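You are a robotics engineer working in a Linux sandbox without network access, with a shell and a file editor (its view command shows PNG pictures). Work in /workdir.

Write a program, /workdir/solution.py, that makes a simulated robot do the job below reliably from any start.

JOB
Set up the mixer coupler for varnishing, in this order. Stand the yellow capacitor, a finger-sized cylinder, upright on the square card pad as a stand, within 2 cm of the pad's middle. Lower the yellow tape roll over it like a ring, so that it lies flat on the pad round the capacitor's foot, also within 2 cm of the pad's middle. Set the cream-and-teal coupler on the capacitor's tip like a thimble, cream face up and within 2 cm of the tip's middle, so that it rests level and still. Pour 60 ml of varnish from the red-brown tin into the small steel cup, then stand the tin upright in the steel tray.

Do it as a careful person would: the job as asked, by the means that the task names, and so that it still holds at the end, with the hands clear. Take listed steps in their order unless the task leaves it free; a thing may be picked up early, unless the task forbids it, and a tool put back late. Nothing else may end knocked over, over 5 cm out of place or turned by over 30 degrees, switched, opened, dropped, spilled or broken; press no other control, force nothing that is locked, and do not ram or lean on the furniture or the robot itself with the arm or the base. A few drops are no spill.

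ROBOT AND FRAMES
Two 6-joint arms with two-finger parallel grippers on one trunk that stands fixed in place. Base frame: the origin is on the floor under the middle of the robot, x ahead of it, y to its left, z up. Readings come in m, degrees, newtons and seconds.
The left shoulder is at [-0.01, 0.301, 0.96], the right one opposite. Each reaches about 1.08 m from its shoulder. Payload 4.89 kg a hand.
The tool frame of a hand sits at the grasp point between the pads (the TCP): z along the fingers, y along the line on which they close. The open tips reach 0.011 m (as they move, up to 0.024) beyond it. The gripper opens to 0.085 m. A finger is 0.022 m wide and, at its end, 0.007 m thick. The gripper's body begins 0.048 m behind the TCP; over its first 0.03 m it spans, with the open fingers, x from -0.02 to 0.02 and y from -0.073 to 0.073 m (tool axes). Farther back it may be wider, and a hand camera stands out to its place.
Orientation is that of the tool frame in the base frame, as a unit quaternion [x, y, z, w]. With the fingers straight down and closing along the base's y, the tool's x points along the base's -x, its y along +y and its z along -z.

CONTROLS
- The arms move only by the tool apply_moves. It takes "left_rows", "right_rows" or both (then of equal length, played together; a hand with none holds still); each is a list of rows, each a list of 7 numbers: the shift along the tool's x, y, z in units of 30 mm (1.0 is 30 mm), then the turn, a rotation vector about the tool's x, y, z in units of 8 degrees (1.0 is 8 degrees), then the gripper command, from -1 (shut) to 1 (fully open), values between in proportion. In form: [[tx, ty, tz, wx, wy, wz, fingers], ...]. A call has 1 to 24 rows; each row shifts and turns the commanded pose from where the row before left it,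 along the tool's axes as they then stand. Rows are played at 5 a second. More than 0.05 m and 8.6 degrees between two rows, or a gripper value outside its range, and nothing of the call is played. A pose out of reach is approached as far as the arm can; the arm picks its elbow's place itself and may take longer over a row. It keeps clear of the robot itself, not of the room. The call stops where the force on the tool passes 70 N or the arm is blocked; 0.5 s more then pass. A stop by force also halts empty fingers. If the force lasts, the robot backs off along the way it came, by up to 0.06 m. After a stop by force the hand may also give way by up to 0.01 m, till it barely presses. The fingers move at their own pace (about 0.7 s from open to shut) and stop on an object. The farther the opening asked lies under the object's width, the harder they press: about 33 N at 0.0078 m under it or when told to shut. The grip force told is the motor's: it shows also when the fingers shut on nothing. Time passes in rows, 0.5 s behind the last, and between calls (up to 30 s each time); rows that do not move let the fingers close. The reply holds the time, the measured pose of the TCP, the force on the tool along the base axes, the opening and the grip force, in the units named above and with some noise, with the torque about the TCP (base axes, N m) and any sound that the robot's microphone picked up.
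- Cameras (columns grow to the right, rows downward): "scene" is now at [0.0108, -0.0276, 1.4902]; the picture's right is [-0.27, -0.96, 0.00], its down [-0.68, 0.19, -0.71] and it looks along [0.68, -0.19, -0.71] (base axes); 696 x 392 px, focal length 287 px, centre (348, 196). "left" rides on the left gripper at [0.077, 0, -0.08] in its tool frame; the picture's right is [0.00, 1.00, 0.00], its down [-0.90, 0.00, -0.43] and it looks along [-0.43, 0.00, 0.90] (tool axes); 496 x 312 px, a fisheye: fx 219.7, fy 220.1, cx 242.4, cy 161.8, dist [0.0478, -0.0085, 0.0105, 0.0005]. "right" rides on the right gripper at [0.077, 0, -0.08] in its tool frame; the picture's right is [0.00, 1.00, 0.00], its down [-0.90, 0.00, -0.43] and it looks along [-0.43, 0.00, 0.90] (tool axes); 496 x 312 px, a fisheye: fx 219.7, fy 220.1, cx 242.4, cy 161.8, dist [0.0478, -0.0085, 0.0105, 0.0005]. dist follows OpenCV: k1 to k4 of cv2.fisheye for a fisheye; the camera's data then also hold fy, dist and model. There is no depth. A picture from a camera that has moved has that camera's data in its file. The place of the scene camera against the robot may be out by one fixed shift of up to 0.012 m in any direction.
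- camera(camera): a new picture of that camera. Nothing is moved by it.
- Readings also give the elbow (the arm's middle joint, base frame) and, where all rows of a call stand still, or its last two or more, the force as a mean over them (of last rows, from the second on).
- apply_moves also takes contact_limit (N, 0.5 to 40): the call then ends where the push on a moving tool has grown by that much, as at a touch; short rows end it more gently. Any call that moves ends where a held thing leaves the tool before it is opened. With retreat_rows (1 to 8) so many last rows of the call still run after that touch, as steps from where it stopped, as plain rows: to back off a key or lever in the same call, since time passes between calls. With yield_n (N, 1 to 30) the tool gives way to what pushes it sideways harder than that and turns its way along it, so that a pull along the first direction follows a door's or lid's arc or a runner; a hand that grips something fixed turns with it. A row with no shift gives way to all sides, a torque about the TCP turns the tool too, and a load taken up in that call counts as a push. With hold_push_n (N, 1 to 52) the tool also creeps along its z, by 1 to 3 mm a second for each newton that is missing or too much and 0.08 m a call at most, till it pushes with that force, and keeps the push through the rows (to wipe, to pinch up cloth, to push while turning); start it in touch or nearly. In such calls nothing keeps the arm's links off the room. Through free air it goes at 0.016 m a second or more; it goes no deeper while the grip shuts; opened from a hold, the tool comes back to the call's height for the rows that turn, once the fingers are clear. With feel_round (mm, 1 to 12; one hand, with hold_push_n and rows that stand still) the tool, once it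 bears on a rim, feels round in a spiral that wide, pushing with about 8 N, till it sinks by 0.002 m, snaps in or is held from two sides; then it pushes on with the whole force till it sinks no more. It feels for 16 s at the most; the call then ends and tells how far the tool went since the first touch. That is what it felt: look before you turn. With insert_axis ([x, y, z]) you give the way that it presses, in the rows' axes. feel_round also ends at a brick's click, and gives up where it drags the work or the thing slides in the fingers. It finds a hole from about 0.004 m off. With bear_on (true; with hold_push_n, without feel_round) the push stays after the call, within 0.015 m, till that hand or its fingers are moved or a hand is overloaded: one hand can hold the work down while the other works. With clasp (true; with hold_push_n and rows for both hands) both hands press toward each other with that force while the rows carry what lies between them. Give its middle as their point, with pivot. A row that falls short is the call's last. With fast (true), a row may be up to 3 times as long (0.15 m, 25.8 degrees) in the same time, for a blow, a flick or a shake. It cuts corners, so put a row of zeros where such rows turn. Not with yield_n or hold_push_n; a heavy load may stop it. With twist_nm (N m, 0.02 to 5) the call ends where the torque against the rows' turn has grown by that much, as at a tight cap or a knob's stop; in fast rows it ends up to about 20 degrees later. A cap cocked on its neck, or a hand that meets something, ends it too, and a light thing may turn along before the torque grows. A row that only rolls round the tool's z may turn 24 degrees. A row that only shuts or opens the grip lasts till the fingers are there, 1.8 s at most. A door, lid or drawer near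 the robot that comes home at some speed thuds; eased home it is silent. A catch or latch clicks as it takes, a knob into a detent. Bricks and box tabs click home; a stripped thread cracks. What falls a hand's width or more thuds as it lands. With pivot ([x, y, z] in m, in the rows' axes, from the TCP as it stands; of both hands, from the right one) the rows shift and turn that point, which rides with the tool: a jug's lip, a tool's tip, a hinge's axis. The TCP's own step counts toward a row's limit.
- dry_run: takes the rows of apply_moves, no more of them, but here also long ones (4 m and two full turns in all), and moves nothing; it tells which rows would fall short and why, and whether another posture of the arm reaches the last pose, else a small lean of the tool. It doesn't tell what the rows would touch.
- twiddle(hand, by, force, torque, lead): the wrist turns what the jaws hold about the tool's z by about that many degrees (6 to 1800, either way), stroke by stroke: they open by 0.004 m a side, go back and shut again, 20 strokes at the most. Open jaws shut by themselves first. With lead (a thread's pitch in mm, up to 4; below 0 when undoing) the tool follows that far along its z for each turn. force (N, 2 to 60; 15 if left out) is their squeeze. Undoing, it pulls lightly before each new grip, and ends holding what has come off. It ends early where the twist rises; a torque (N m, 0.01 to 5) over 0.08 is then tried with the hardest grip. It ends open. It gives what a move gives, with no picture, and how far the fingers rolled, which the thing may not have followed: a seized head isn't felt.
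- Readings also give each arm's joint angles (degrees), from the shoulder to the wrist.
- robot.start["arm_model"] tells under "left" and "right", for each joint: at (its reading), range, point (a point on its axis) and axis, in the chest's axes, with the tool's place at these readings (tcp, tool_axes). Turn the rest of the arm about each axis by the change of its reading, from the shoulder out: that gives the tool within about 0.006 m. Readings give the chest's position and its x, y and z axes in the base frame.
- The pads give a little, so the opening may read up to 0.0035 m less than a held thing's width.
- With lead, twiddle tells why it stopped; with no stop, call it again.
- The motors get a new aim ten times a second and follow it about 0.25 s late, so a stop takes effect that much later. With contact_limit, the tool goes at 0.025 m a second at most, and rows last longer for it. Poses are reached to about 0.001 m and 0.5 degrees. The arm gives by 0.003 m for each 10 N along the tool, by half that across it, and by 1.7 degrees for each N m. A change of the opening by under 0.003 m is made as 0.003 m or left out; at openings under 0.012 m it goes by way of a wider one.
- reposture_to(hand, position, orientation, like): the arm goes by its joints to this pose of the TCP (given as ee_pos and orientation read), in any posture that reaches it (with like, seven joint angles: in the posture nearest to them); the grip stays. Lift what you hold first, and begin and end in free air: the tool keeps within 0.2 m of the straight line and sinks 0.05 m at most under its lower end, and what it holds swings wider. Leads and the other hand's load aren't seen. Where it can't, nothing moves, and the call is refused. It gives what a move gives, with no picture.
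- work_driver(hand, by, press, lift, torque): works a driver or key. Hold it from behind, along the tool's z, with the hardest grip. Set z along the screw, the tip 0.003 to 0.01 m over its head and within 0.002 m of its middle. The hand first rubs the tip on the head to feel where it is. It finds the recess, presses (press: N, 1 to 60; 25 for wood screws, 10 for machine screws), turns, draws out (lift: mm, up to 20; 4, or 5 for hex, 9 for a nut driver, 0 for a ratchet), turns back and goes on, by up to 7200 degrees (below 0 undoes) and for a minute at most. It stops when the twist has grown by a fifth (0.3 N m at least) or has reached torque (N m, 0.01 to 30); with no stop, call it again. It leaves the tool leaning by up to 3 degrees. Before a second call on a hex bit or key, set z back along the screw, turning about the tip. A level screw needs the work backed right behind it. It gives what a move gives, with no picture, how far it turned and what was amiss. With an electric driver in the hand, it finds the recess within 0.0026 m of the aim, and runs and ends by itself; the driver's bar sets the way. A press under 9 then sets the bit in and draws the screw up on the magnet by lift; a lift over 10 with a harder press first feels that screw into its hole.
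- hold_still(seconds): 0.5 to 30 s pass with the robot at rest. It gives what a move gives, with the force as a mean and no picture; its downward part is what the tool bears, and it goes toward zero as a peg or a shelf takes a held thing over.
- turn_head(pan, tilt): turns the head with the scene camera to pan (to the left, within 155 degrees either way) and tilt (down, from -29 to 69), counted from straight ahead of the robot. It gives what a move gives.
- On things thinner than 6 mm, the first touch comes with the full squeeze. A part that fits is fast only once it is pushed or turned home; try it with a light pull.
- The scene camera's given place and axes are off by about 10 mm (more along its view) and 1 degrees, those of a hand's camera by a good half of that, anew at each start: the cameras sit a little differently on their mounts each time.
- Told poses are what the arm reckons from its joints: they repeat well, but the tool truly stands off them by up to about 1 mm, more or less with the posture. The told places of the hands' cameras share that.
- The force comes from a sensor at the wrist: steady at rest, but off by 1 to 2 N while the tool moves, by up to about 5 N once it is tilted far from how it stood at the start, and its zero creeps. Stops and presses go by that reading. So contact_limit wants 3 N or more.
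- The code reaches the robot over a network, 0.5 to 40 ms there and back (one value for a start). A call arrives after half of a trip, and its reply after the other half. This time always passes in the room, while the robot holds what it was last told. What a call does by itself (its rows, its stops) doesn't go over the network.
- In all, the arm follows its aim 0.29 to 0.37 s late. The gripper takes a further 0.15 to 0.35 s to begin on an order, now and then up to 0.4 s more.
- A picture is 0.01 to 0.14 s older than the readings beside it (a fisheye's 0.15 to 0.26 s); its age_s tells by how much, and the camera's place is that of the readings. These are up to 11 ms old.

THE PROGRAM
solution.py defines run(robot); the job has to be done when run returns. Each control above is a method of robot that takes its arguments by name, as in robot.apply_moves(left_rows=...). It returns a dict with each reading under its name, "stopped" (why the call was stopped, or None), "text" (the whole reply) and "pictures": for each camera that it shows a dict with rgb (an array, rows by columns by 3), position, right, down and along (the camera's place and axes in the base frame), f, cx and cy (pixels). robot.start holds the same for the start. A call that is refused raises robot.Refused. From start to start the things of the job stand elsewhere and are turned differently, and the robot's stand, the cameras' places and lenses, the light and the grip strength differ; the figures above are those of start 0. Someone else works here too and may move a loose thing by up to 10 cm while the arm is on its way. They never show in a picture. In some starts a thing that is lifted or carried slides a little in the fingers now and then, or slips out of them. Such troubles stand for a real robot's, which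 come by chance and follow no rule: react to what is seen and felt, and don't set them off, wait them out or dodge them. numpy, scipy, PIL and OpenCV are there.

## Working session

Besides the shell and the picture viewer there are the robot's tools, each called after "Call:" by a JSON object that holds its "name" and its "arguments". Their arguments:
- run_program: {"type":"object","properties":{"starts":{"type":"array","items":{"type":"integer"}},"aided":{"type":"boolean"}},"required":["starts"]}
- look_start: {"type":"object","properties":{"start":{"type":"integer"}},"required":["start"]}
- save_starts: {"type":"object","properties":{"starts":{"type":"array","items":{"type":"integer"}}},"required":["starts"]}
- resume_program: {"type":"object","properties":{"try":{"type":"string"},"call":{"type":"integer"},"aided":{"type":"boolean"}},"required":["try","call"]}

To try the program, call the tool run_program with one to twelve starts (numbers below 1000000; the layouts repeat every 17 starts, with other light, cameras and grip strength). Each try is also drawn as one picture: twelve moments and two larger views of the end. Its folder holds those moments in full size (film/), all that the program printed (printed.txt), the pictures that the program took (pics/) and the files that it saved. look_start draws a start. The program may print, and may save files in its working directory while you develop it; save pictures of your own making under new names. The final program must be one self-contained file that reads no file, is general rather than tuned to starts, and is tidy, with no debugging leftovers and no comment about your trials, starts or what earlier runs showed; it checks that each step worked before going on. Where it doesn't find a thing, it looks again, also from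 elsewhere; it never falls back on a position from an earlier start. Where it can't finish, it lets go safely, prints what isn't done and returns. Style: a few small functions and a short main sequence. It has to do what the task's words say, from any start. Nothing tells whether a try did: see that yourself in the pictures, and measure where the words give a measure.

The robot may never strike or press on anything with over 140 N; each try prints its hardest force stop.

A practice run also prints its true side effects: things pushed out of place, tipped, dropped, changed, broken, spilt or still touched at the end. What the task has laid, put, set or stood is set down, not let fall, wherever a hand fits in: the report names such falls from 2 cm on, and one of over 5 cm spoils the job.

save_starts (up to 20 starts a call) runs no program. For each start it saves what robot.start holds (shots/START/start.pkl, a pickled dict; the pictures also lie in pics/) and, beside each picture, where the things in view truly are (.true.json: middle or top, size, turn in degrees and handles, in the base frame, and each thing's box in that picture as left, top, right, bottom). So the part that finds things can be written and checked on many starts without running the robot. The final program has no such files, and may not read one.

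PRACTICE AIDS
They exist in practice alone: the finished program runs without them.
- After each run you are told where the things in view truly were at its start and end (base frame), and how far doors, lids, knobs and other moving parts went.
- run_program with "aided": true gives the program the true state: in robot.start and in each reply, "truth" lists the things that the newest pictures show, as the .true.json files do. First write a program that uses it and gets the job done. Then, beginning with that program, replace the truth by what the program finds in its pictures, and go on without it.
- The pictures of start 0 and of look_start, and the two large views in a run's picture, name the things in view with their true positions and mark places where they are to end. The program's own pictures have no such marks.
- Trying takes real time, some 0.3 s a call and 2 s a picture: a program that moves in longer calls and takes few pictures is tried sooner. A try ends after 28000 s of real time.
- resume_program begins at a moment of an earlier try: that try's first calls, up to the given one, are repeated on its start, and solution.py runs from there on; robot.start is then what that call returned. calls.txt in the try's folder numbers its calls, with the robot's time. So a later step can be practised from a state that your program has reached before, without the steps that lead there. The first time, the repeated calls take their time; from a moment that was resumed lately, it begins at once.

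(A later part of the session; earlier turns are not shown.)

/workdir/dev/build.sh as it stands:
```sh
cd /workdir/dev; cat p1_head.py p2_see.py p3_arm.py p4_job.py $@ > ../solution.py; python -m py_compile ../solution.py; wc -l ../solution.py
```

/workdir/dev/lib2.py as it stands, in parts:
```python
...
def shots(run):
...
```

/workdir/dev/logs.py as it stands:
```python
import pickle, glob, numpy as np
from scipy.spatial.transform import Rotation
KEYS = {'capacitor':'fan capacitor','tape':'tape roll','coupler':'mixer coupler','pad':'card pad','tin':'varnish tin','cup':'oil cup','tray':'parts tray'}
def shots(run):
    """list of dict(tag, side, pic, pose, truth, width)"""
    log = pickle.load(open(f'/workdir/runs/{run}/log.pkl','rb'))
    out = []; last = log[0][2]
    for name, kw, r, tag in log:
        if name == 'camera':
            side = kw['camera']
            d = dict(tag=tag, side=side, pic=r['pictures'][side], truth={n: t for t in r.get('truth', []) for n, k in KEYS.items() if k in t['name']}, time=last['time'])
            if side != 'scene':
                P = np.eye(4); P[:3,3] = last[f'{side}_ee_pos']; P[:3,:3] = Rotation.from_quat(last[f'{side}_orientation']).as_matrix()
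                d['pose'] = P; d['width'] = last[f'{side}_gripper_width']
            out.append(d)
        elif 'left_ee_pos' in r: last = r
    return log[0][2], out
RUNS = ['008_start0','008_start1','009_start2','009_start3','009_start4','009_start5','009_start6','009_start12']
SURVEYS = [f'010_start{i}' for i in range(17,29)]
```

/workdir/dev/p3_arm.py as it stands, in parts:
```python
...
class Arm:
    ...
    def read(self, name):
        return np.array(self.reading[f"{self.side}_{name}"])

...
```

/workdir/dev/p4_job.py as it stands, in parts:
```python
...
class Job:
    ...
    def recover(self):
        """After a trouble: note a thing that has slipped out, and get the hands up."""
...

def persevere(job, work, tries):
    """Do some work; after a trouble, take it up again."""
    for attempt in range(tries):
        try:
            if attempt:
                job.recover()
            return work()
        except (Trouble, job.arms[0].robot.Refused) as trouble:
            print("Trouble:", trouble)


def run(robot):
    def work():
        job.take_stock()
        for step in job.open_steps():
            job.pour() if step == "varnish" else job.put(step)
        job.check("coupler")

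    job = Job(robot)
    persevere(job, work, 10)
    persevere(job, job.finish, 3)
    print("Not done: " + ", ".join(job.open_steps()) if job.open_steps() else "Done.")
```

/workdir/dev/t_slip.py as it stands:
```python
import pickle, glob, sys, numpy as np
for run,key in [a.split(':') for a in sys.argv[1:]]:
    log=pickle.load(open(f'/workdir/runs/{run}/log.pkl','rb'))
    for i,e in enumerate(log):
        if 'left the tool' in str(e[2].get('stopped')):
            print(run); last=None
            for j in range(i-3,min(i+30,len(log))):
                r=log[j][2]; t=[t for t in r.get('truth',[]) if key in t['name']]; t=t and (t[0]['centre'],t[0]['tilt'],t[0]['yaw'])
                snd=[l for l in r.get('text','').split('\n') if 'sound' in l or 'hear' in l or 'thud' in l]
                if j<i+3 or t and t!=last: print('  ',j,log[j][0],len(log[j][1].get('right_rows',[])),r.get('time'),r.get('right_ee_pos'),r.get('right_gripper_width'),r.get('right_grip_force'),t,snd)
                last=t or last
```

View /workdir/pics/tip.png

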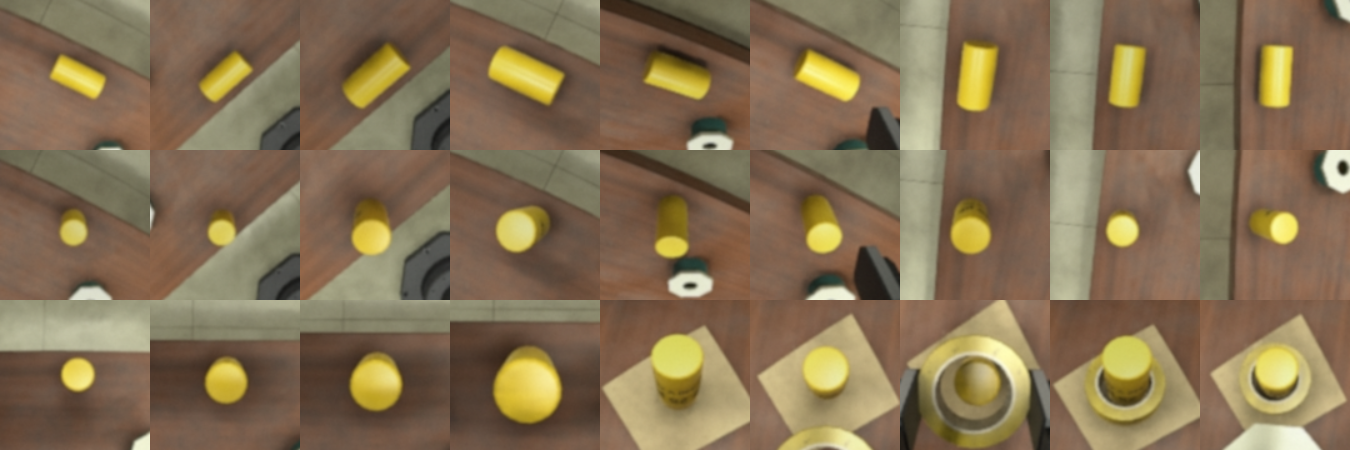

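```bash
cd /workdir/dev; python - <<'E'
s=open('p4_job.py').read()
a=s.index('def persevere'); b=s.index('def run(robot):')
s=s[:a]+'''def persevere(job, work):
    """Do some work. After a trouble take it up again, unless that has come three times."""
    troubles = []
    while len(troubles) < 12 and all(troubles.count(trouble) < 3 for trouble in troubles):
        try:
            if troubles:
                job.recover()
            return work()
        except (Trouble, job.arms[0].robot.Refused) as trouble:
            troubles.append(str(trouble))
            print("Trouble:", trouble)


'''+s[b:]
s=s.replace("persevere(job, work, 10)","persevere(job, work)").replace("persevere(job, job.finish, 3)","persevere(job, job.finish)")
open('p4_job.py','w').write(s)
E
sh build.sh rec.py; mkdir -p bak2; cp p?_*.py bak2/
```

```text
1099 ../solution.py
```

Call:
{"name": "run_program", "arguments": {"starts": [29,30,31,32,33,34,35,36,37,38,39,40], "aided": true}}

```text
start 29: the program ran to its end; ended at 406 s after 266 calls; force stops 0; side effects: none; picture: runs/021_start29/film.png
truly, at the start (base frame, m): 2.25 microfarad fan capacitor middle [0.864, -0.34, 0.786], turned -148.0 degrees; corrugated card pad middle [0.704, -0.274, 0.761], turned 31.0 degrees; insulating tape roll middle [0.948, -0.537, 0.769], turned 105.0 degrees; mixer coupler middle [0.679, -0.113, 0.773], turned 51.0 degrees; varnish tin middle [0.844, -0.072, 0.792], turned -9.0 degrees; steel oil cup middle [0.685, -0.021, 0.783], turned -60.0 degrees; steel parts tray middle [0.83, 0.294, 0.777], turned -45.0 degrees
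truly, at the end (base frame, m): 2.25 microfarad fan capacitor middle [0.704, -0.272, 0.789], turned -148.0 degrees; corrugated card pad middle [0.704, -0.274, 0.761], turned 31.0 degrees; insulating tape roll middle [0.705, -0.271, 0.772], turned 105.0 degrees; mixer coupler middle [0.704, -0.27, 0.828], turned 47.0 degrees; varnish tin middle [0.831, 0.295, 0.796], turned -22.0 degrees; steel oil cup middle [0.685, -0.021, 0.783], turned -60.0 degrees; steel parts tray middle [0.83, 0.294, 0.777], turned -45.0 degrees
truly, parts that move: stator shaft slides from 0 (shut) to 10 (open) mm: 0 at the start, 0 to 0 on the way, 0 at the end; blue motor shaft turns from 0 (shut) to 360 (open) degrees: -0 at the start, -0 to -0 on the way, -0 at the end; sound bar power key slides from 0 (shut) to 2 (open) mm: -0 at the start, -0 to -0 on the way, -0 at the end
Trouble: the tray is out of the right arm's reach
Done.

start 30: the program ran to its end; ended at 411 s after 245 calls; force stops 0; side effects: none; picture: runs/021_start30/film.png
truly, at the start (base frame, m): 2.25 microfarad fan capacitor middle [0.628, -0.361, 0.786], turned 55.0 degrees; corrugated card pad middle [0.655, -0.036, 0.761], turned -152.0 degrees; insulating tape roll middle [0.634, -0.491, 0.769], turned -53.0 degrees; mixer coupler middle [0.765, -0.443, 0.773], turned 13.0 degrees; varnish tin middle [0.704, 0.131, 0.792], turned 150.0 degrees; steel oil cup middle [0.816, -0.031, 0.783], turned 161.0 degrees; steel parts tray middle [0.746, 0.494, 0.777], turned -32.0 degrees
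truly, at the end (base frame, m): 2.25 microfarad fan capacitor middle [0.654, -0.037, 0.789], turned 60.0 degrees; corrugated card pad middle [0.655, -0.036, 0.761], turned -152.0 degrees; insulating tape roll middle [0.654, -0.035, 0.772], turned -53.0 degrees; mixer coupler middle [0.654, -0.036, 0.828], turned 13.0 degrees; varnish tin middle [0.751, 0.497, 0.796], turned 148.0 degrees; steel oil cup middle [0.816, -0.031, 0.783], turned 161.0 degrees; steel parts tray middle [0.746, 0.494, 0.777], turned -32.0 degrees
truly, parts that move: stator shaft slides from 0 (shut) to 10 (open) mm: 0 at the start, 0 to 0 on the way, 0 at the end; blue motor shaft turns from 0 (shut) to 360 (open) degrees: -0 at the start, -0 to -0 on the way, -0 at the end; sound bar power key slides from 0 (shut) to 2 (open) mm: -0 at the start, -0 to -0 on the way, -0 at the end
Done.

start 31: the program ran to its end; ended at 377 s after 234 calls; force stops 0; side effects: none; picture: runs/021_start31/film.png
truly, at the start (base frame, m): 2.25 microfarad fan capacitor middle [0.727, -0.261, 0.786], turned -72.0 degrees; corrugated card pad middle [0.741, -0.067, 0.761], turned 3.0 degrees; insulating tape roll middle [0.889, -0.319, 0.769], turned -123.0 degrees; mixer coupler middle [0.67, -0.173, 0.773], turned -128.0 degrees; varnish tin middle [0.682, 0.17, 0.792], turned -167.0 degrees; steel oil cup middle [0.817, 0.197, 0.783], turned -169.0 degrees; steel parts tray middle [0.727, 0.525, 0.777], turned -23.0 degrees
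truly, at the end (base frame, m): 2.25 microfarad fan capacitor middle [0.74, -0.064, 0.789], turned -62.0 degrees; corrugated card pad middle [0.741, -0.067, 0.761], turned 3.0 degrees; insulating tape roll middle [0.74, -0.062, 0.772], turned -83.0 degrees; mixer coupler middle [0.741, -0.062, 0.828], turned -132.0 degrees; varnish tin middle [0.728, 0.523, 0.796], turned -166.0 degrees; steel oil cup middle [0.817, 0.197, 0.783], turned -169.0 degrees; steel parts tray middle [0.727, 0.525, 0.777], turned -23.0 degrees
truly, parts that move: stator shaft slides from 0 (shut) to 10 (open) mm: 0 at the start, 0 to 0 on the way, 0 at the end; blue motor shaft turns from 0 (shut) to 360 (open) degrees: -0 at the start, -0 to -0 on the way, -0 at the end; sound bar power key slides from 0 (shut) to 2 (open) mm: -0 at the start, -0 to -0 on the way, -0 at the end
Done.

start 32: the program ran to its end; ended at 398 s after 247 calls; force stops 0; side effects: none; picture: runs/021_start32/film.png
truly, at the start (base frame, m): 2.25 microfarad fan capacitor middle [0.599, -0.262, 0.786], turned -99.0 degrees; corrugated card pad middle [0.621, -0.082, 0.761], turned -70.0 degrees; insulating tape roll middle [0.572, -0.406, 0.769], turned -159.0 degrees; mixer coupler middle [0.694, -0.233, 0.773], turned -91.0 degrees; varnish tin middle [0.614, 0.411, 0.792], turned -86.0 degrees; steel oil cup middle [0.721, 0.167, 0.783], turned 9.0 degrees; steel parts tray middle [0.798, 0.564, 0.777], turned -7.0 degrees
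truly, at the end (base frame, m): 2.25 microfarad fan capacitor middle [0.623, -0.081, 0.789], turned -100.0 degrees; corrugated card pad middle [0.621, -0.082, 0.761], turned -70.0 degrees; insulating tape roll middle [0.623, -0.08, 0.772], turned -159.0 degrees; mixer coupler middle [0.623, -0.081, 0.828], turned -88.0 degrees; varnish tin middle [0.799, 0.567, 0.796], turned -84.0 degrees; steel oil cup middle [0.721, 0.167, 0.783], turned 9.0 degrees; steel parts tray middle [0.798, 0.564, 0.777], turned -7.0 degrees
truly, parts that move: stator shaft slides from 0 (shut) to 10 (open) mm: 0 at the start, 0 to 0 on the way, 0 at the end; blue motor shaft turns from 0 (shut) to 360 (open) degrees: -0 at the start, -0 to -0 on the way, -0 at the end
 43    77 ** MOVED capacitor [-10. -52.   0.] tilt 0
Done.

start 33: the program ran to its end; ended at 484 s after 308 calls; force stops 0; side effects: none; picture: runs/021_start33/film.png
truly, at the start (base frame, m): 2.25 microfarad fan capacitor middle [0.874, -0.311, 0.786], turned 2.0 degrees; corrugated card pad middle [0.705, -0.206, 0.761], turned -178.0 degrees; insulating tape roll middle [0.876, -0.525, 0.769], turned -63.0 degrees; mixer coupler middle [0.754, -0.349, 0.773], turned 111.0 degrees; varnish tin middle [0.679, 0.075, 0.792], turned 92.0 degrees; steel oil cup middle [0.846, 0.052, 0.783], turned 57.0 degrees; steel parts tray middle [0.824, 0.343, 0.777], turned -29.0 degrees
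truly, at the end (base frame, m): 2.25 microfarad fan capacitor middle [0.705, -0.207, 0.789], turned 7.0 degrees; corrugated card pad middle [0.705, -0.206, 0.761], turned -178.0 degrees; insulating tape roll middle [0.706, -0.207, 0.772], turned -63.0 degrees; mixer coupler middle [0.703, -0.206, 0.828], turned 137.0 degrees; varnish tin middle [0.822, 0.34, 0.796], turned 86.0 degrees; steel oil cup middle [0.846, 0.052, 0.783], turned 57.0 degrees; steel parts tray middle [0.824, 0.343, 0.777], turned -29.0 degrees
truly, parts that move: stator shaft slides from 0 (shut) to 10 (open) mm: 0 at the start, 0 to 0 on the way, 0 at the end; blue motor shaft turns from 0 (shut) to 360 (open) degrees: -0 at the start, -0 to -0 on the way, -0 at the end; sound bar power key slides from 0 (shut) to 2 (open) mm: -0 at the start, -0 to -0 on the way, -0 at the end
 51    85 ** STOP stopped in row 9 (right hand): the held thing left the tool; the commanded pose is now the measured one
Trouble: the right arm was stopped: stopped in row 9 (right hand): the held thing left the tool; the commanded pose is now the measured one
142   225 ** STOP stopped in row 4 (right hand): the held thing left the tool; the commanded pose is now the measured one
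Trouble: the right arm was stopped: stopped in row 4 (right hand): the held thing left the tool; the commanded pose is now the measured one
Done.

start 34: the program ran to its end; ended at 332 s after 222 calls; force stops 0; side effects: none; picture: runs/021_start34/film.png
truly, at the start (base frame, m): 2.25 microfarad fan capacitor middle [0.61, -0.41, 0.786], turned 39.0 degrees; corrugated card pad middle [0.776, -0.351, 0.761], turned 131.0 degrees; insulating tape roll middle [0.746, -0.56, 0.769], turned -71.0 degrees; mixer coupler middle [0.863, -0.516, 0.773], turned 132.0 degrees; varnish tin middle [0.781, -0.103, 0.792], turned -75.0 degrees; steel oil cup middle [0.63, -0.288, 0.783], turned 37.0 degrees; steel parts tray middle [0.746, 0.281, 0.777], turned -67.0 degrees
truly, at the end (base frame, m): 2.25 microfarad fan capacitor middle [0.776, -0.349, 0.789], turned 36.0 degrees; corrugated card pad middle [0.776, -0.351, 0.761], turned 131.0 degrees; insulating tape roll middle [0.774, -0.347, 0.772], turned -72.0 degrees; mixer coupler middle [0.776, -0.348, 0.828], turned 137.0 degrees; varnish tin middle [0.748, 0.285, 0.796], turned -74.0 degrees; steel oil cup middle [0.63, -0.288, 0.783], turned 37.0 degrees; steel parts tray middle [0.746, 0.281, 0.777], turned -67.0 degrees
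truly, parts that move: stator shaft slides from 0 (shut) to 10 (open) mm: 0 at the start, 0 to 0 on the way, 0 at the end; blue motor shaft turns from 0 (shut) to 360 (open) degrees: -0 at the start, -0 to -0 on the way, -0 at the end; sound bar power key slides from 0 (shut) to 2 (open) mm: -0 at the start, -0 to -0 on the way, -0 at the end
 45    73 ** MOVED capacitor [ 47. -75.   0.] tilt 0
Done.

start 35: the program ran to its end; ended at 410 s after 251 calls; force stops 0; side effects: none; picture: runs/021_start35/film.png
truly, at the start (base frame, m): 2.25 microfarad fan capacitor middle [0.666, -0.109, 0.786], turned 156.0 degrees; corrugated card pad middle [0.781, 0.142, 0.761], turned -168.0 degrees; insulating tape roll middle [0.744, -0.299, 0.769], turned 97.0 degrees; mixer coupler middle [0.745, -0.045, 0.773], turned 6.0 degrees; varnish tin middle [0.731, 0.275, 0.792], turned -3.0 degrees; steel oil cup middle [0.92, 0.176, 0.783], turned 178.0 degrees; steel parts tray middle [0.804, 0.495, 0.777], turned -2.0 degrees
truly, at the end (base frame, m): 2.25 microfarad fan capacitor middle [0.78, 0.142, 0.789], turned 156.0 degrees; corrugated card pad middle [0.781, 0.142, 0.761], turned -168.0 degrees; insulating tape roll middle [0.78, 0.142, 0.772], turned 97.0 degrees; mixer coupler middle [0.78, 0.143, 0.828], turned 2.0 degrees; varnish tin middle [0.806, 0.499, 0.796], turned 5.0 degrees; steel oil cup middle [0.92, 0.176, 0.783], turned 178.0 degrees; steel parts tray middle [0.804, 0.495, 0.777], turned -2.0 degrees
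truly, parts that move: stator shaft slides from 0 (shut) to 10 (open) mm: 0 at the start, 0 to 0 on the way, 0 at the end; sound bar power key slides from 0 (shut) to 2 (open) mm: -0 at the start, -0 to -0 on the way, -0 at the end
Done.

start 36: the program ran to its end; ended at 405 s after 251 calls; force stops 0; side effects: none; picture: runs/021_start36/film.png
truly, at the start (base frame, m): 2.25 microfarad fan capacitor middle [0.934, -0.253, 0.786], turned 109.0 degrees; corrugated card pad middle [0.728, 0.008, 0.761], turned 37.0 degrees; insulating tape roll middle [0.811, -0.246, 0.769], turned -1.0 degrees; mixer coupler middle [0.713, -0.168, 0.773], turned -82.0 degrees; varnish tin middle [0.98, 0.371, 0.792], turned 86.0 degrees; steel oil cup middle [0.732, 0.146, 0.783], turned 145.0 degrees; steel parts tray middle [0.797, 0.339, 0.777], turned 179.0 degrees
truly, at the end (base frame, m): 2.25 microfarad fan capacitor middle [0.728, 0.01, 0.789], turned 109.0 degrees; corrugated card pad middle [0.728, 0.008, 0.761], turned 37.0 degrees; insulating tape roll middle [0.729, 0.012, 0.772], turned -1.0 degrees; mixer coupler middle [0.729, 0.011, 0.828], turned -73.0 degrees; varnish tin middle [0.797, 0.339, 0.796], turned 92.0 degrees; steel oil cup middle [0.732, 0.146, 0.783], turned 145.0 degrees; steel parts tray middle [0.797, 0.339, 0.777], turned 179.0 degrees
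truly, parts that move: stator shaft slides from 0 (shut) to 10 (open) mm: 0 at the start, 0 to 0 on the way, 0 at the end; blue motor shaft turns from 0 (shut) to 360 (open) degrees: -0 at the start, -0 to -0 on the way, -0 at the end; sound bar power key slides from 0 (shut) to 2 (open) mm: -0 at the start, -0 to -0 on the way, -0 at the end
 76   122 ** MOVED tape [48. 41.  0.] tilt 0
Done.

start 37: the program ran to its end; ended at 399 s after 257 calls; force stops 0; side effects: none; picture: runs/021_start37/film.png
truly, at the start (base frame, m): 2.25 microfarad fan capacitor middle [0.742, -0.223, 0.786], turned 22.0 degrees; corrugated card pad middle [0.759, 0.047, 0.761], turned 7.0 degrees; insulating tape roll middle [0.761, -0.306, 0.769], turned -8.0 degrees; mixer coupler middle [0.867, 0.064, 0.773], turned 46.0 degrees; varnish tin middle [0.714, 0.303, 0.792], turned 90.0 degrees; steel oil cup middle [0.834, 0.377, 0.783], turned -21.0 degrees; steel parts tray middle [0.863, 0.603, 0.777], turned 137.0 degrees
truly, at the end (base frame, m): 2.25 microfarad fan capacitor middle [0.759, 0.048, 0.789], turned 23.0 degrees; corrugated card pad middle [0.759, 0.047, 0.761], turned 7.0 degrees; insulating tape roll middle [0.759, 0.048, 0.772], turned -18.0 degrees; mixer coupler middle [0.759, 0.049, 0.828], turned 47.0 degrees; varnish tin middle [0.866, 0.602, 0.796], turned 86.0 degrees; steel oil cup middle [0.834, 0.377, 0.783], turned -21.0 degrees; steel parts tray middle [0.863, 0.603, 0.777], turned 137.0 degrees
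truly, parts that move: stator shaft slides from 0 (shut) to 10 (open) mm: 0 at the start, 0 to 0 on the way, 0 at the end; blue motor shaft turns from 0 (shut) to 360 (open) degrees: -0 at the start, -0 to -0 on the way, -0 at the end; sound bar power key slides from 0 (shut) to 2 (open) mm: -0 at the start, -0 to -0 on the way, -0 at the end
Done.

start 38: the program ran to its end; ended at 447 s after 281 calls; force stops 0; side effects: oil cup was pushed out of place; picture: runs/021_start38/film.png
truly, at the start (base frame, m): 2.25 microfarad fan capacitor middle [0.859, -0.259, 0.786], turned 9.0 degrees; corrugated card pad middle [0.637, -0.016, 0.761], turned 5.0 degrees; insulating tape roll middle [0.736, -0.074, 0.769], turned -127.0 degrees; mixer coupler middle [0.683, -0.309, 0.773], turned 149.0 degrees; varnish tin middle [0.86, 0.311, 0.792], turned -170.0 degrees; steel oil cup middle [0.799, 0.177, 0.783], turned -43.0 degrees; steel parts tray middle [0.676, 0.627, 0.777], turned -88.0 degrees
truly, at the end (base frame, m): 2.25 microfarad fan capacitor middle [0.637, -0.014, 0.789], turned 9.0 degrees; corrugated card pad middle [0.637, -0.016, 0.761], turned 6.0 degrees; insulating tape roll middle [0.638, -0.013, 0.772], turned -128.0 degrees; mixer coupler middle [0.637, -0.014, 0.828], turned 147.0 degrees; varnish tin middle [0.678, 0.63, 0.796], turned -152.0 degrees; steel oil cup middle [0.77, 0.099, 0.783], turned -43.0 degrees; steel parts tray middle [0.676, 0.627, 0.777], turned -88.0 degrees
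truly, parts that move: stator shaft slides from 0 (shut) to 10 (open) mm: 0 at the start, 0 to 0 on the way, 0 at the end; blue motor shaft turns from 0 (shut) to 360 (open) degrees: -0 at the start, -0 to -0 on the way, -0 at the end; sound bar power key slides from 0 (shut) to 2 (open) mm: -0 at the start, -0 to -0 on the way, -0 at the end
156   245 ** MOVED cup [-29. -78.   0.] tilt 0
156   245 ** STOP stopped in row 10 (left hand): the held thing left the tool; the commanded pose is now the measured one
Trouble: the left arm was stopped: stopped in row 10 (left hand): the held thing left the tool; the commanded pose is now the measured one
Done.

start 39: the program ran to its end; ended at 336 s after 224 calls; force stops 0; side effects: none; picture: runs/021_start39/film.png
truly, at the start (base frame, m): 2.25 microfarad fan capacitor middle [0.746, -0.519, 0.786], turned -68.0 degrees; corrugated card pad middle [0.683, -0.109, 0.761], turned -62.0 degrees; insulating tape roll middle [0.724, -0.457, 0.769], turned 0.0 degrees; mixer coupler middle [0.662, -0.267, 0.773], turned -96.0 degrees; varnish tin middle [0.758, 0.074, 0.792], turned 29.0 degrees; steel oil cup middle [0.641, 0.134, 0.783], turned -157.0 degrees; steel parts tray middle [0.687, 0.37, 0.777], turned 159.0 degrees
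truly, at the end (base frame, m): 2.25 microfarad fan capacitor middle [0.685, -0.108, 0.789], turned -78.0 degrees; corrugated card pad middle [0.683, -0.109, 0.761], turned -62.0 degrees; insulating tape roll middle [0.685, -0.107, 0.772], turned -1.0 degrees; mixer coupler middle [0.685, -0.107, 0.828], turned -98.0 degrees; varnish tin middle [0.686, 0.371, 0.796], turned 34.0 degrees; steel oil cup middle [0.641, 0.134, 0.783], turned -157.0 degrees; steel parts tray middle [0.687, 0.37, 0.777], turned 159.0 degrees
truly, parts that move: stator shaft slides from 0 (shut) to 10 (open) mm: 0 at the start, 0 to 0 on the way, 0 at the end; blue motor shaft turns from 0 (shut) to 360 (open) degrees: -0 at the start, -0 to -0 on the way, -0 at the end
Done.

start 40: the program ran to its end; ended at 374 s after 234 calls; force stops 0; side effects: none; picture: runs/021_start40/film.png
truly, at the start (base frame, m): 2.25 microfarad fan capacitor middle [0.695, -0.307, 0.786], turned -131.0 degrees; corrugated card pad middle [0.665, 0.02, 0.761], turned -86.0 degrees; insulating tape roll middle [0.651, -0.215, 0.769], turned 7.0 degrees; mixer coupler middle [0.716, -0.142, 0.773], turned -171.0 degrees; varnish tin middle [0.59, 0.228, 0.792], turned 171.0 degrees; steel oil cup middle [0.689, 0.237, 0.783], turned 86.0 degrees; steel parts tray middle [0.738, 0.472, 0.777], turned 155.0 degrees; spare black lead middle [0.885, 0.207, 0.762]; charging cable plug middle [0.919, 0.112, 0.814], turned -107.0 degrees; screw packet middle [0.925, 0.25, 0.768], turned -65.0 degrees; charging cable middle [0.906, 0.056, 0.789]
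truly, at the end (base frame, m): 2.25 microfarad fan capacitor middle [0.665, 0.02, 0.789], turned -131.0 degrees; corrugated card pad middle [0.665, 0.02, 0.761], turned -86.0 degrees; insulating tape roll middle [0.665, 0.022, 0.772], turned 8.0 degrees; mixer coupler middle [0.665, 0.022, 0.828], turned -168.0 degrees; varnish tin middle [0.743, 0.477, 0.796], turned 170.0 degrees; steel oil cup middle [0.689, 0.237, 0.783], turned 86.0 degrees; steel parts tray middle [0.738, 0.472, 0.777], turned 155.0 degrees
truly, parts that move: stator shaft slides from 0 (shut) to 10 (open) mm: 0 at the start, 0 to 0 on the way, 0 at the end; blue motor shaft turns from 0 (shut) to 360 (open) degrees: -0 at the start, -0 to -0 on the way, -0 at the end; sound bar power key slides from 0 (shut) to 2 (open) mm: -0 at the start, -0 to -0 on the way, -0 at the end
Done.
```

```bash
cd /workdir/dev; python t_slip.py 021_start33:capacitor 021_start33:tape | cut -c1-150 | grep -v None | head -30; python - <<'E'
import pickle, numpy as np
log=pickle.load(open('/workdir/runs/021_start38/log.pkl','rb'))
for j in list(range(150,162))+[183,184,185]:
    n,kw,r,tag=log[j]; T={k:(t['centre'],t['tilt'],t['yaw']) for t in r.get('truth',[]) for k in ('varnish tin','oil cup') if k in t['name']}
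    print(j,n[:5],len(kw.get('left_rows',[])),tag[:22],r.get('time'),r.get('left_ee_pos'),r.get('left_gripper_width'),r.get('left_contact_force'),list(T.values()),[l for l in r.get('text','').split('\n') if 'heard' in l])
E
grep -n "plan left\|width" ../runs/021_start38/out.txt; ls ../runs/021_start38/film; python -c "
import sys; sys.path.insert(0,'/workdir/dev')
from lib2 import *
S=shots('021_start38'); K=[i for i in S if 144<i<200]; print(K, [S[i].tag[:14] for i in K])
"
```

```text
021_start33
   49 apply_moves 1 81.2 [0.8716, -0.3139, 0.8031] 0.0266 28.6 ([0.874, -0.311, 0.786], 0, 2.0) []
   50 apply_moves 4 82.7 [0.8717, -0.314, 0.854] 0.0266 29.1 ([0.874, -0.311, 0.837], 0, 2.0) []
   51 apply_moves 19 84.9 [0.7791, -0.302, 0.8541] 0.0 17.6 ([0.834, -0.305, 0.786], 1, 7.0) []
   52 hold_still 0 86.4 [0.7791, -0.302, 0.8539] 0.0 17.4 ([0.834, -0.305, 0.786], 0, 7.0) []
   53 hold_still 0 87.9 [0.7791, -0.302, 0.8539] 0.0 17.9 ([0.834, -0.305, 0.786], 0, 7.0) []
021_start33
   140 apply_moves 1 221.2 [0.7506, -0.3449, 0.7909] 0.0479 27.6 ([0.705, -0.207, 0.789], 0, 7.0) []
   141 apply_moves 8 223.5 [0.7504, -0.3451, 0.8803] 0.0479 27.9 ([0.705, -0.207, 0.789], 0, 7.0) []
   142 apply_moves 19 224.7 [0.7423, -0.3303, 0.8803] 0.0238 2.3 ([0.705, -0.207, 0.789], 0, 7.0) ['heard: thud']
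   143 hold_still 0 226.2 [0.7423, -0.3302, 0.8803] 0.0 17.3 ([0.705, -0.207, 0.789], 0, 7.0) []
   144 hold_still 0 227.7 [0.7423, -0.3302, 0.8803] 0.0 17.8 ([0.705, -0.207, 0.789], 0, 7.0) []
021_start33
   49 apply_moves 1 81.2 [0.8716, -0.3139, 0.8031] 0.0266 28.6 ([0.876, -0.525, 0.769], 0, -63.0) []
   50 apply_moves 4 82.7 [0.8717, -0.314, 0.854] 0.0266 29.1 ([0.876, -0.525, 0.769], 0, -63.0) []
   51 apply_moves 19 84.9 [0.7791, -0.302, 0.8541] 0.0 17.6 ([0.876, -0.525, 0.769], 0, -63.0) []
   52 hold_still 0 86.4 [0.7791, -0.302, 0.8539] 0.0 17.4 ([0.876, -0.525, 0.769], 0, -63.0) []
   53 hold_still 0 87.9 [0.7791, -0.302, 0.8539] 0.0 17.9 ([0.876, -0.525, 0.769], 0, -63.0) []
021_start33
   140 apply_moves 1 221.2 [0.7506, -0.3449, 0.7909] 0.0479 27.6 ([0.706, -0.207, 0.772], 0, -63.0) []
   141 apply_moves 8 223.5 [0.7504, -0.3451, 0.8803] 0.0479 27.9 ([0.706, -0.207, 0.772], 0, -63.0) []
   142 apply_moves 19 224.7 [0.7423, -0.3303, 0.8803] 0.0238 2.3 ([0.706, -0.207, 0.772], 0, -63.0) ['heard: thud']
   143 hold_still 0 226.2 [0.7423, -0.3302, 0.8803] 0.0 17.3 ([0.706, -0.207, 0.772], 0, -63.0) []
   144 hold_still 0 227.7 [0.7423, -0.3302, 0.8803] 0.0 17.8 ([0.706, -0.207, 0.772], 0, -63.0) []
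150 apply 8 find_flats<pick:tin 233.3 [0.8599, 0.3112, 0.803] 0.0852 [-3.5, -0.2, -2.8] [([0.86, 0.311, 0.792], 0, -170.0), ([0.799, 0.177, 0.783], 0, -43.0)] []
151 apply 1 find_flats<pick:tin 235.1 [0.8599, 0.3112, 0.8031] 0.0836 [-3.3, -0.1, -2.5] [([0.86, 0.311, 0.792], 0, -170.0), ([0.799, 0.177, 0.783], 0, -43.0)] []
152 apply 1 find_flats<pick:tin 236.5 [0.86, 0.311, 0.8029] 0.0852 [-3.3, -0.4, -2.9] [([0.86, 0.311, 0.792], 0, -170.0), ([0.799, 0.177, 0.783], 0, -43.0)] []
153 apply 6 find_flats<pick:tin 238.4 [0.8597, 0.3115, 0.8033] 0.0852 [-2.9, -0.5, -2.8] [([0.86, 0.311, 0.792], 0, -170.0), ([0.799, 0.177, 0.783], 0, -43.0)] []
154 apply 1 find_flats<pick:tin 240.2 [0.8595, 0.3115, 0.8037] 0.08 [-3.3, -0.4, -2.5] [([0.86, 0.312, 0.792], 0, -170.0), ([0.799, 0.177, 0.783], 0, -43.0)] []
155 apply 5 travel<close_in:cup:ti 242.1 [0.8601, 0.3113, 0.8622] 0.08 [-2.9, -0.5, -4.9] [([0.86, 0.311, 0.851], 0, -170.0), ([0.799, 0.177, 0.783], 0, -43.0)] []
156 apply 14 travel<close_in:cup:ti 244.8 [0.7833, 0.1949, 0.882] 0.0296 [-2.9, -0.5, -2.7] [([0.798, 0.196, 0.792], 0, -155.0), ([0.77, 0.099, 0.783], 0, -43.0)] []
157 hold_ 0 recover 246.3 [0.7833, 0.195, 0.8819] 0.0 [-2.5, -0.4, -2.4] [([0.798, 0.196, 0.792], 0, -155.0), ([0.77, 0.099, 0.783], 0, -43.0)] []
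158 apply 1 recover 248.1 [0.7833, 0.195, 0.8819] 0.0848 [-2.6, -0.3, -2.5] [([0.798, 0.196, 0.792], 0, -155.0), ([0.77, 0.099, 0.783], 0, -43.0)] []
159 apply 2 recover 249.2 [0.7835, 0.1952, 0.9093] 0.0848 [-2.7, -0.6, -3.1] [([0.798, 0.196, 0.792], 0, -155.0), ([0.77, 0.099, 0.783], 0, -43.0)] []
160 hold_ 0 recover 250.7 [0.7834, 0.1952, 0.9093] 0.0848 [-2.8, -0.6, -3.1] [([0.798, 0.196, 0.792], 0, -155.0), ([0.77, 0.099, 0.783], 0, -43.0)] []
161 apply 14 survey<take_stock 254.1 [0.7013, 0.0973, 0.9951] 0.0848 [-1.3, 0.3, -1.0] [([0.798, 0.196, 0.792], 0, -155.0), ([0.77, 0.099, 0.783], 0, -43.0)] []
183 apply 0 park<use 283.7 [0.4803, 0.5508, 1.0996] 0.0848 [0.6, 0.2, 0.1] [([0.798, 0.196, 0.792], 0, -155.0), ([0.77, 0.099, 0.783], 0, -43.0)] []
184 apply 14 travel<close_in:tin:ti 287.2 [0.6397, 0.414, 1.0063] 0.0848 [2.3, 0.6, 1.7] [([0.798, 0.196, 0.792], 0, -155.0), ([0.77, 0.099, 0.783], 0, -43.0)] []
185 apply 14 travel<close_in:tin:ti 290.6 [0.7998, 0.2777, 0.9134] 0.0848 [4.1, 1.1, 2.2] [([0.798, 0.196, 0.792], 0, -155.0), ([0.77, 0.099, 0.783], 0, -43.0)] []
23: 49    83 width 26.8
36: 75   119 width 52.0
49:101   156 width 48.0
66:136   211 plan left tin tin [  0. 410.]
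71:145   226 width 81.2
72:148   230 width 82.0
73:151   235 width 83.6
74:154   240 width 80.0
75:154   240 plan left tin cup [ 0. 50.]
80:183   284 plan left tin tin [  5.5 270. ]
85:193   301 width 82.4
86:196   306 width 84.0
87:199   312 width 80.8
88:202   316 width 80.0
89:202   316 plan left tin cup [  0. 280.]
93:206   322 plan left tin cup [  0. 280.]
122:256   393 plan left tin tray [  0. 280.]
00_0s.png
01_27s.png
02_59s.png
03_84s.png
04_109s.png
05_138s.png
06_162s.png
07_208s.png
08_260s.png
09_322s.png
10_380s.png
11_447s.png
[163, 165, 167, 169, 171, 174, 176, 178, 180, 182, 186, 188, 190, 192] ['survey<take_st', 'survey<take_st', 'survey<take_st', 'survey<take_st', 'survey<take_st', 'survey<take_st', 'survey<take_st', 'survey<take_st', 'survey<take_st', 'survey<take_st', 'seek:tin<close', 'close_in:tin:t', 'close_in:tin:t', 'close_in:tin:t']
```

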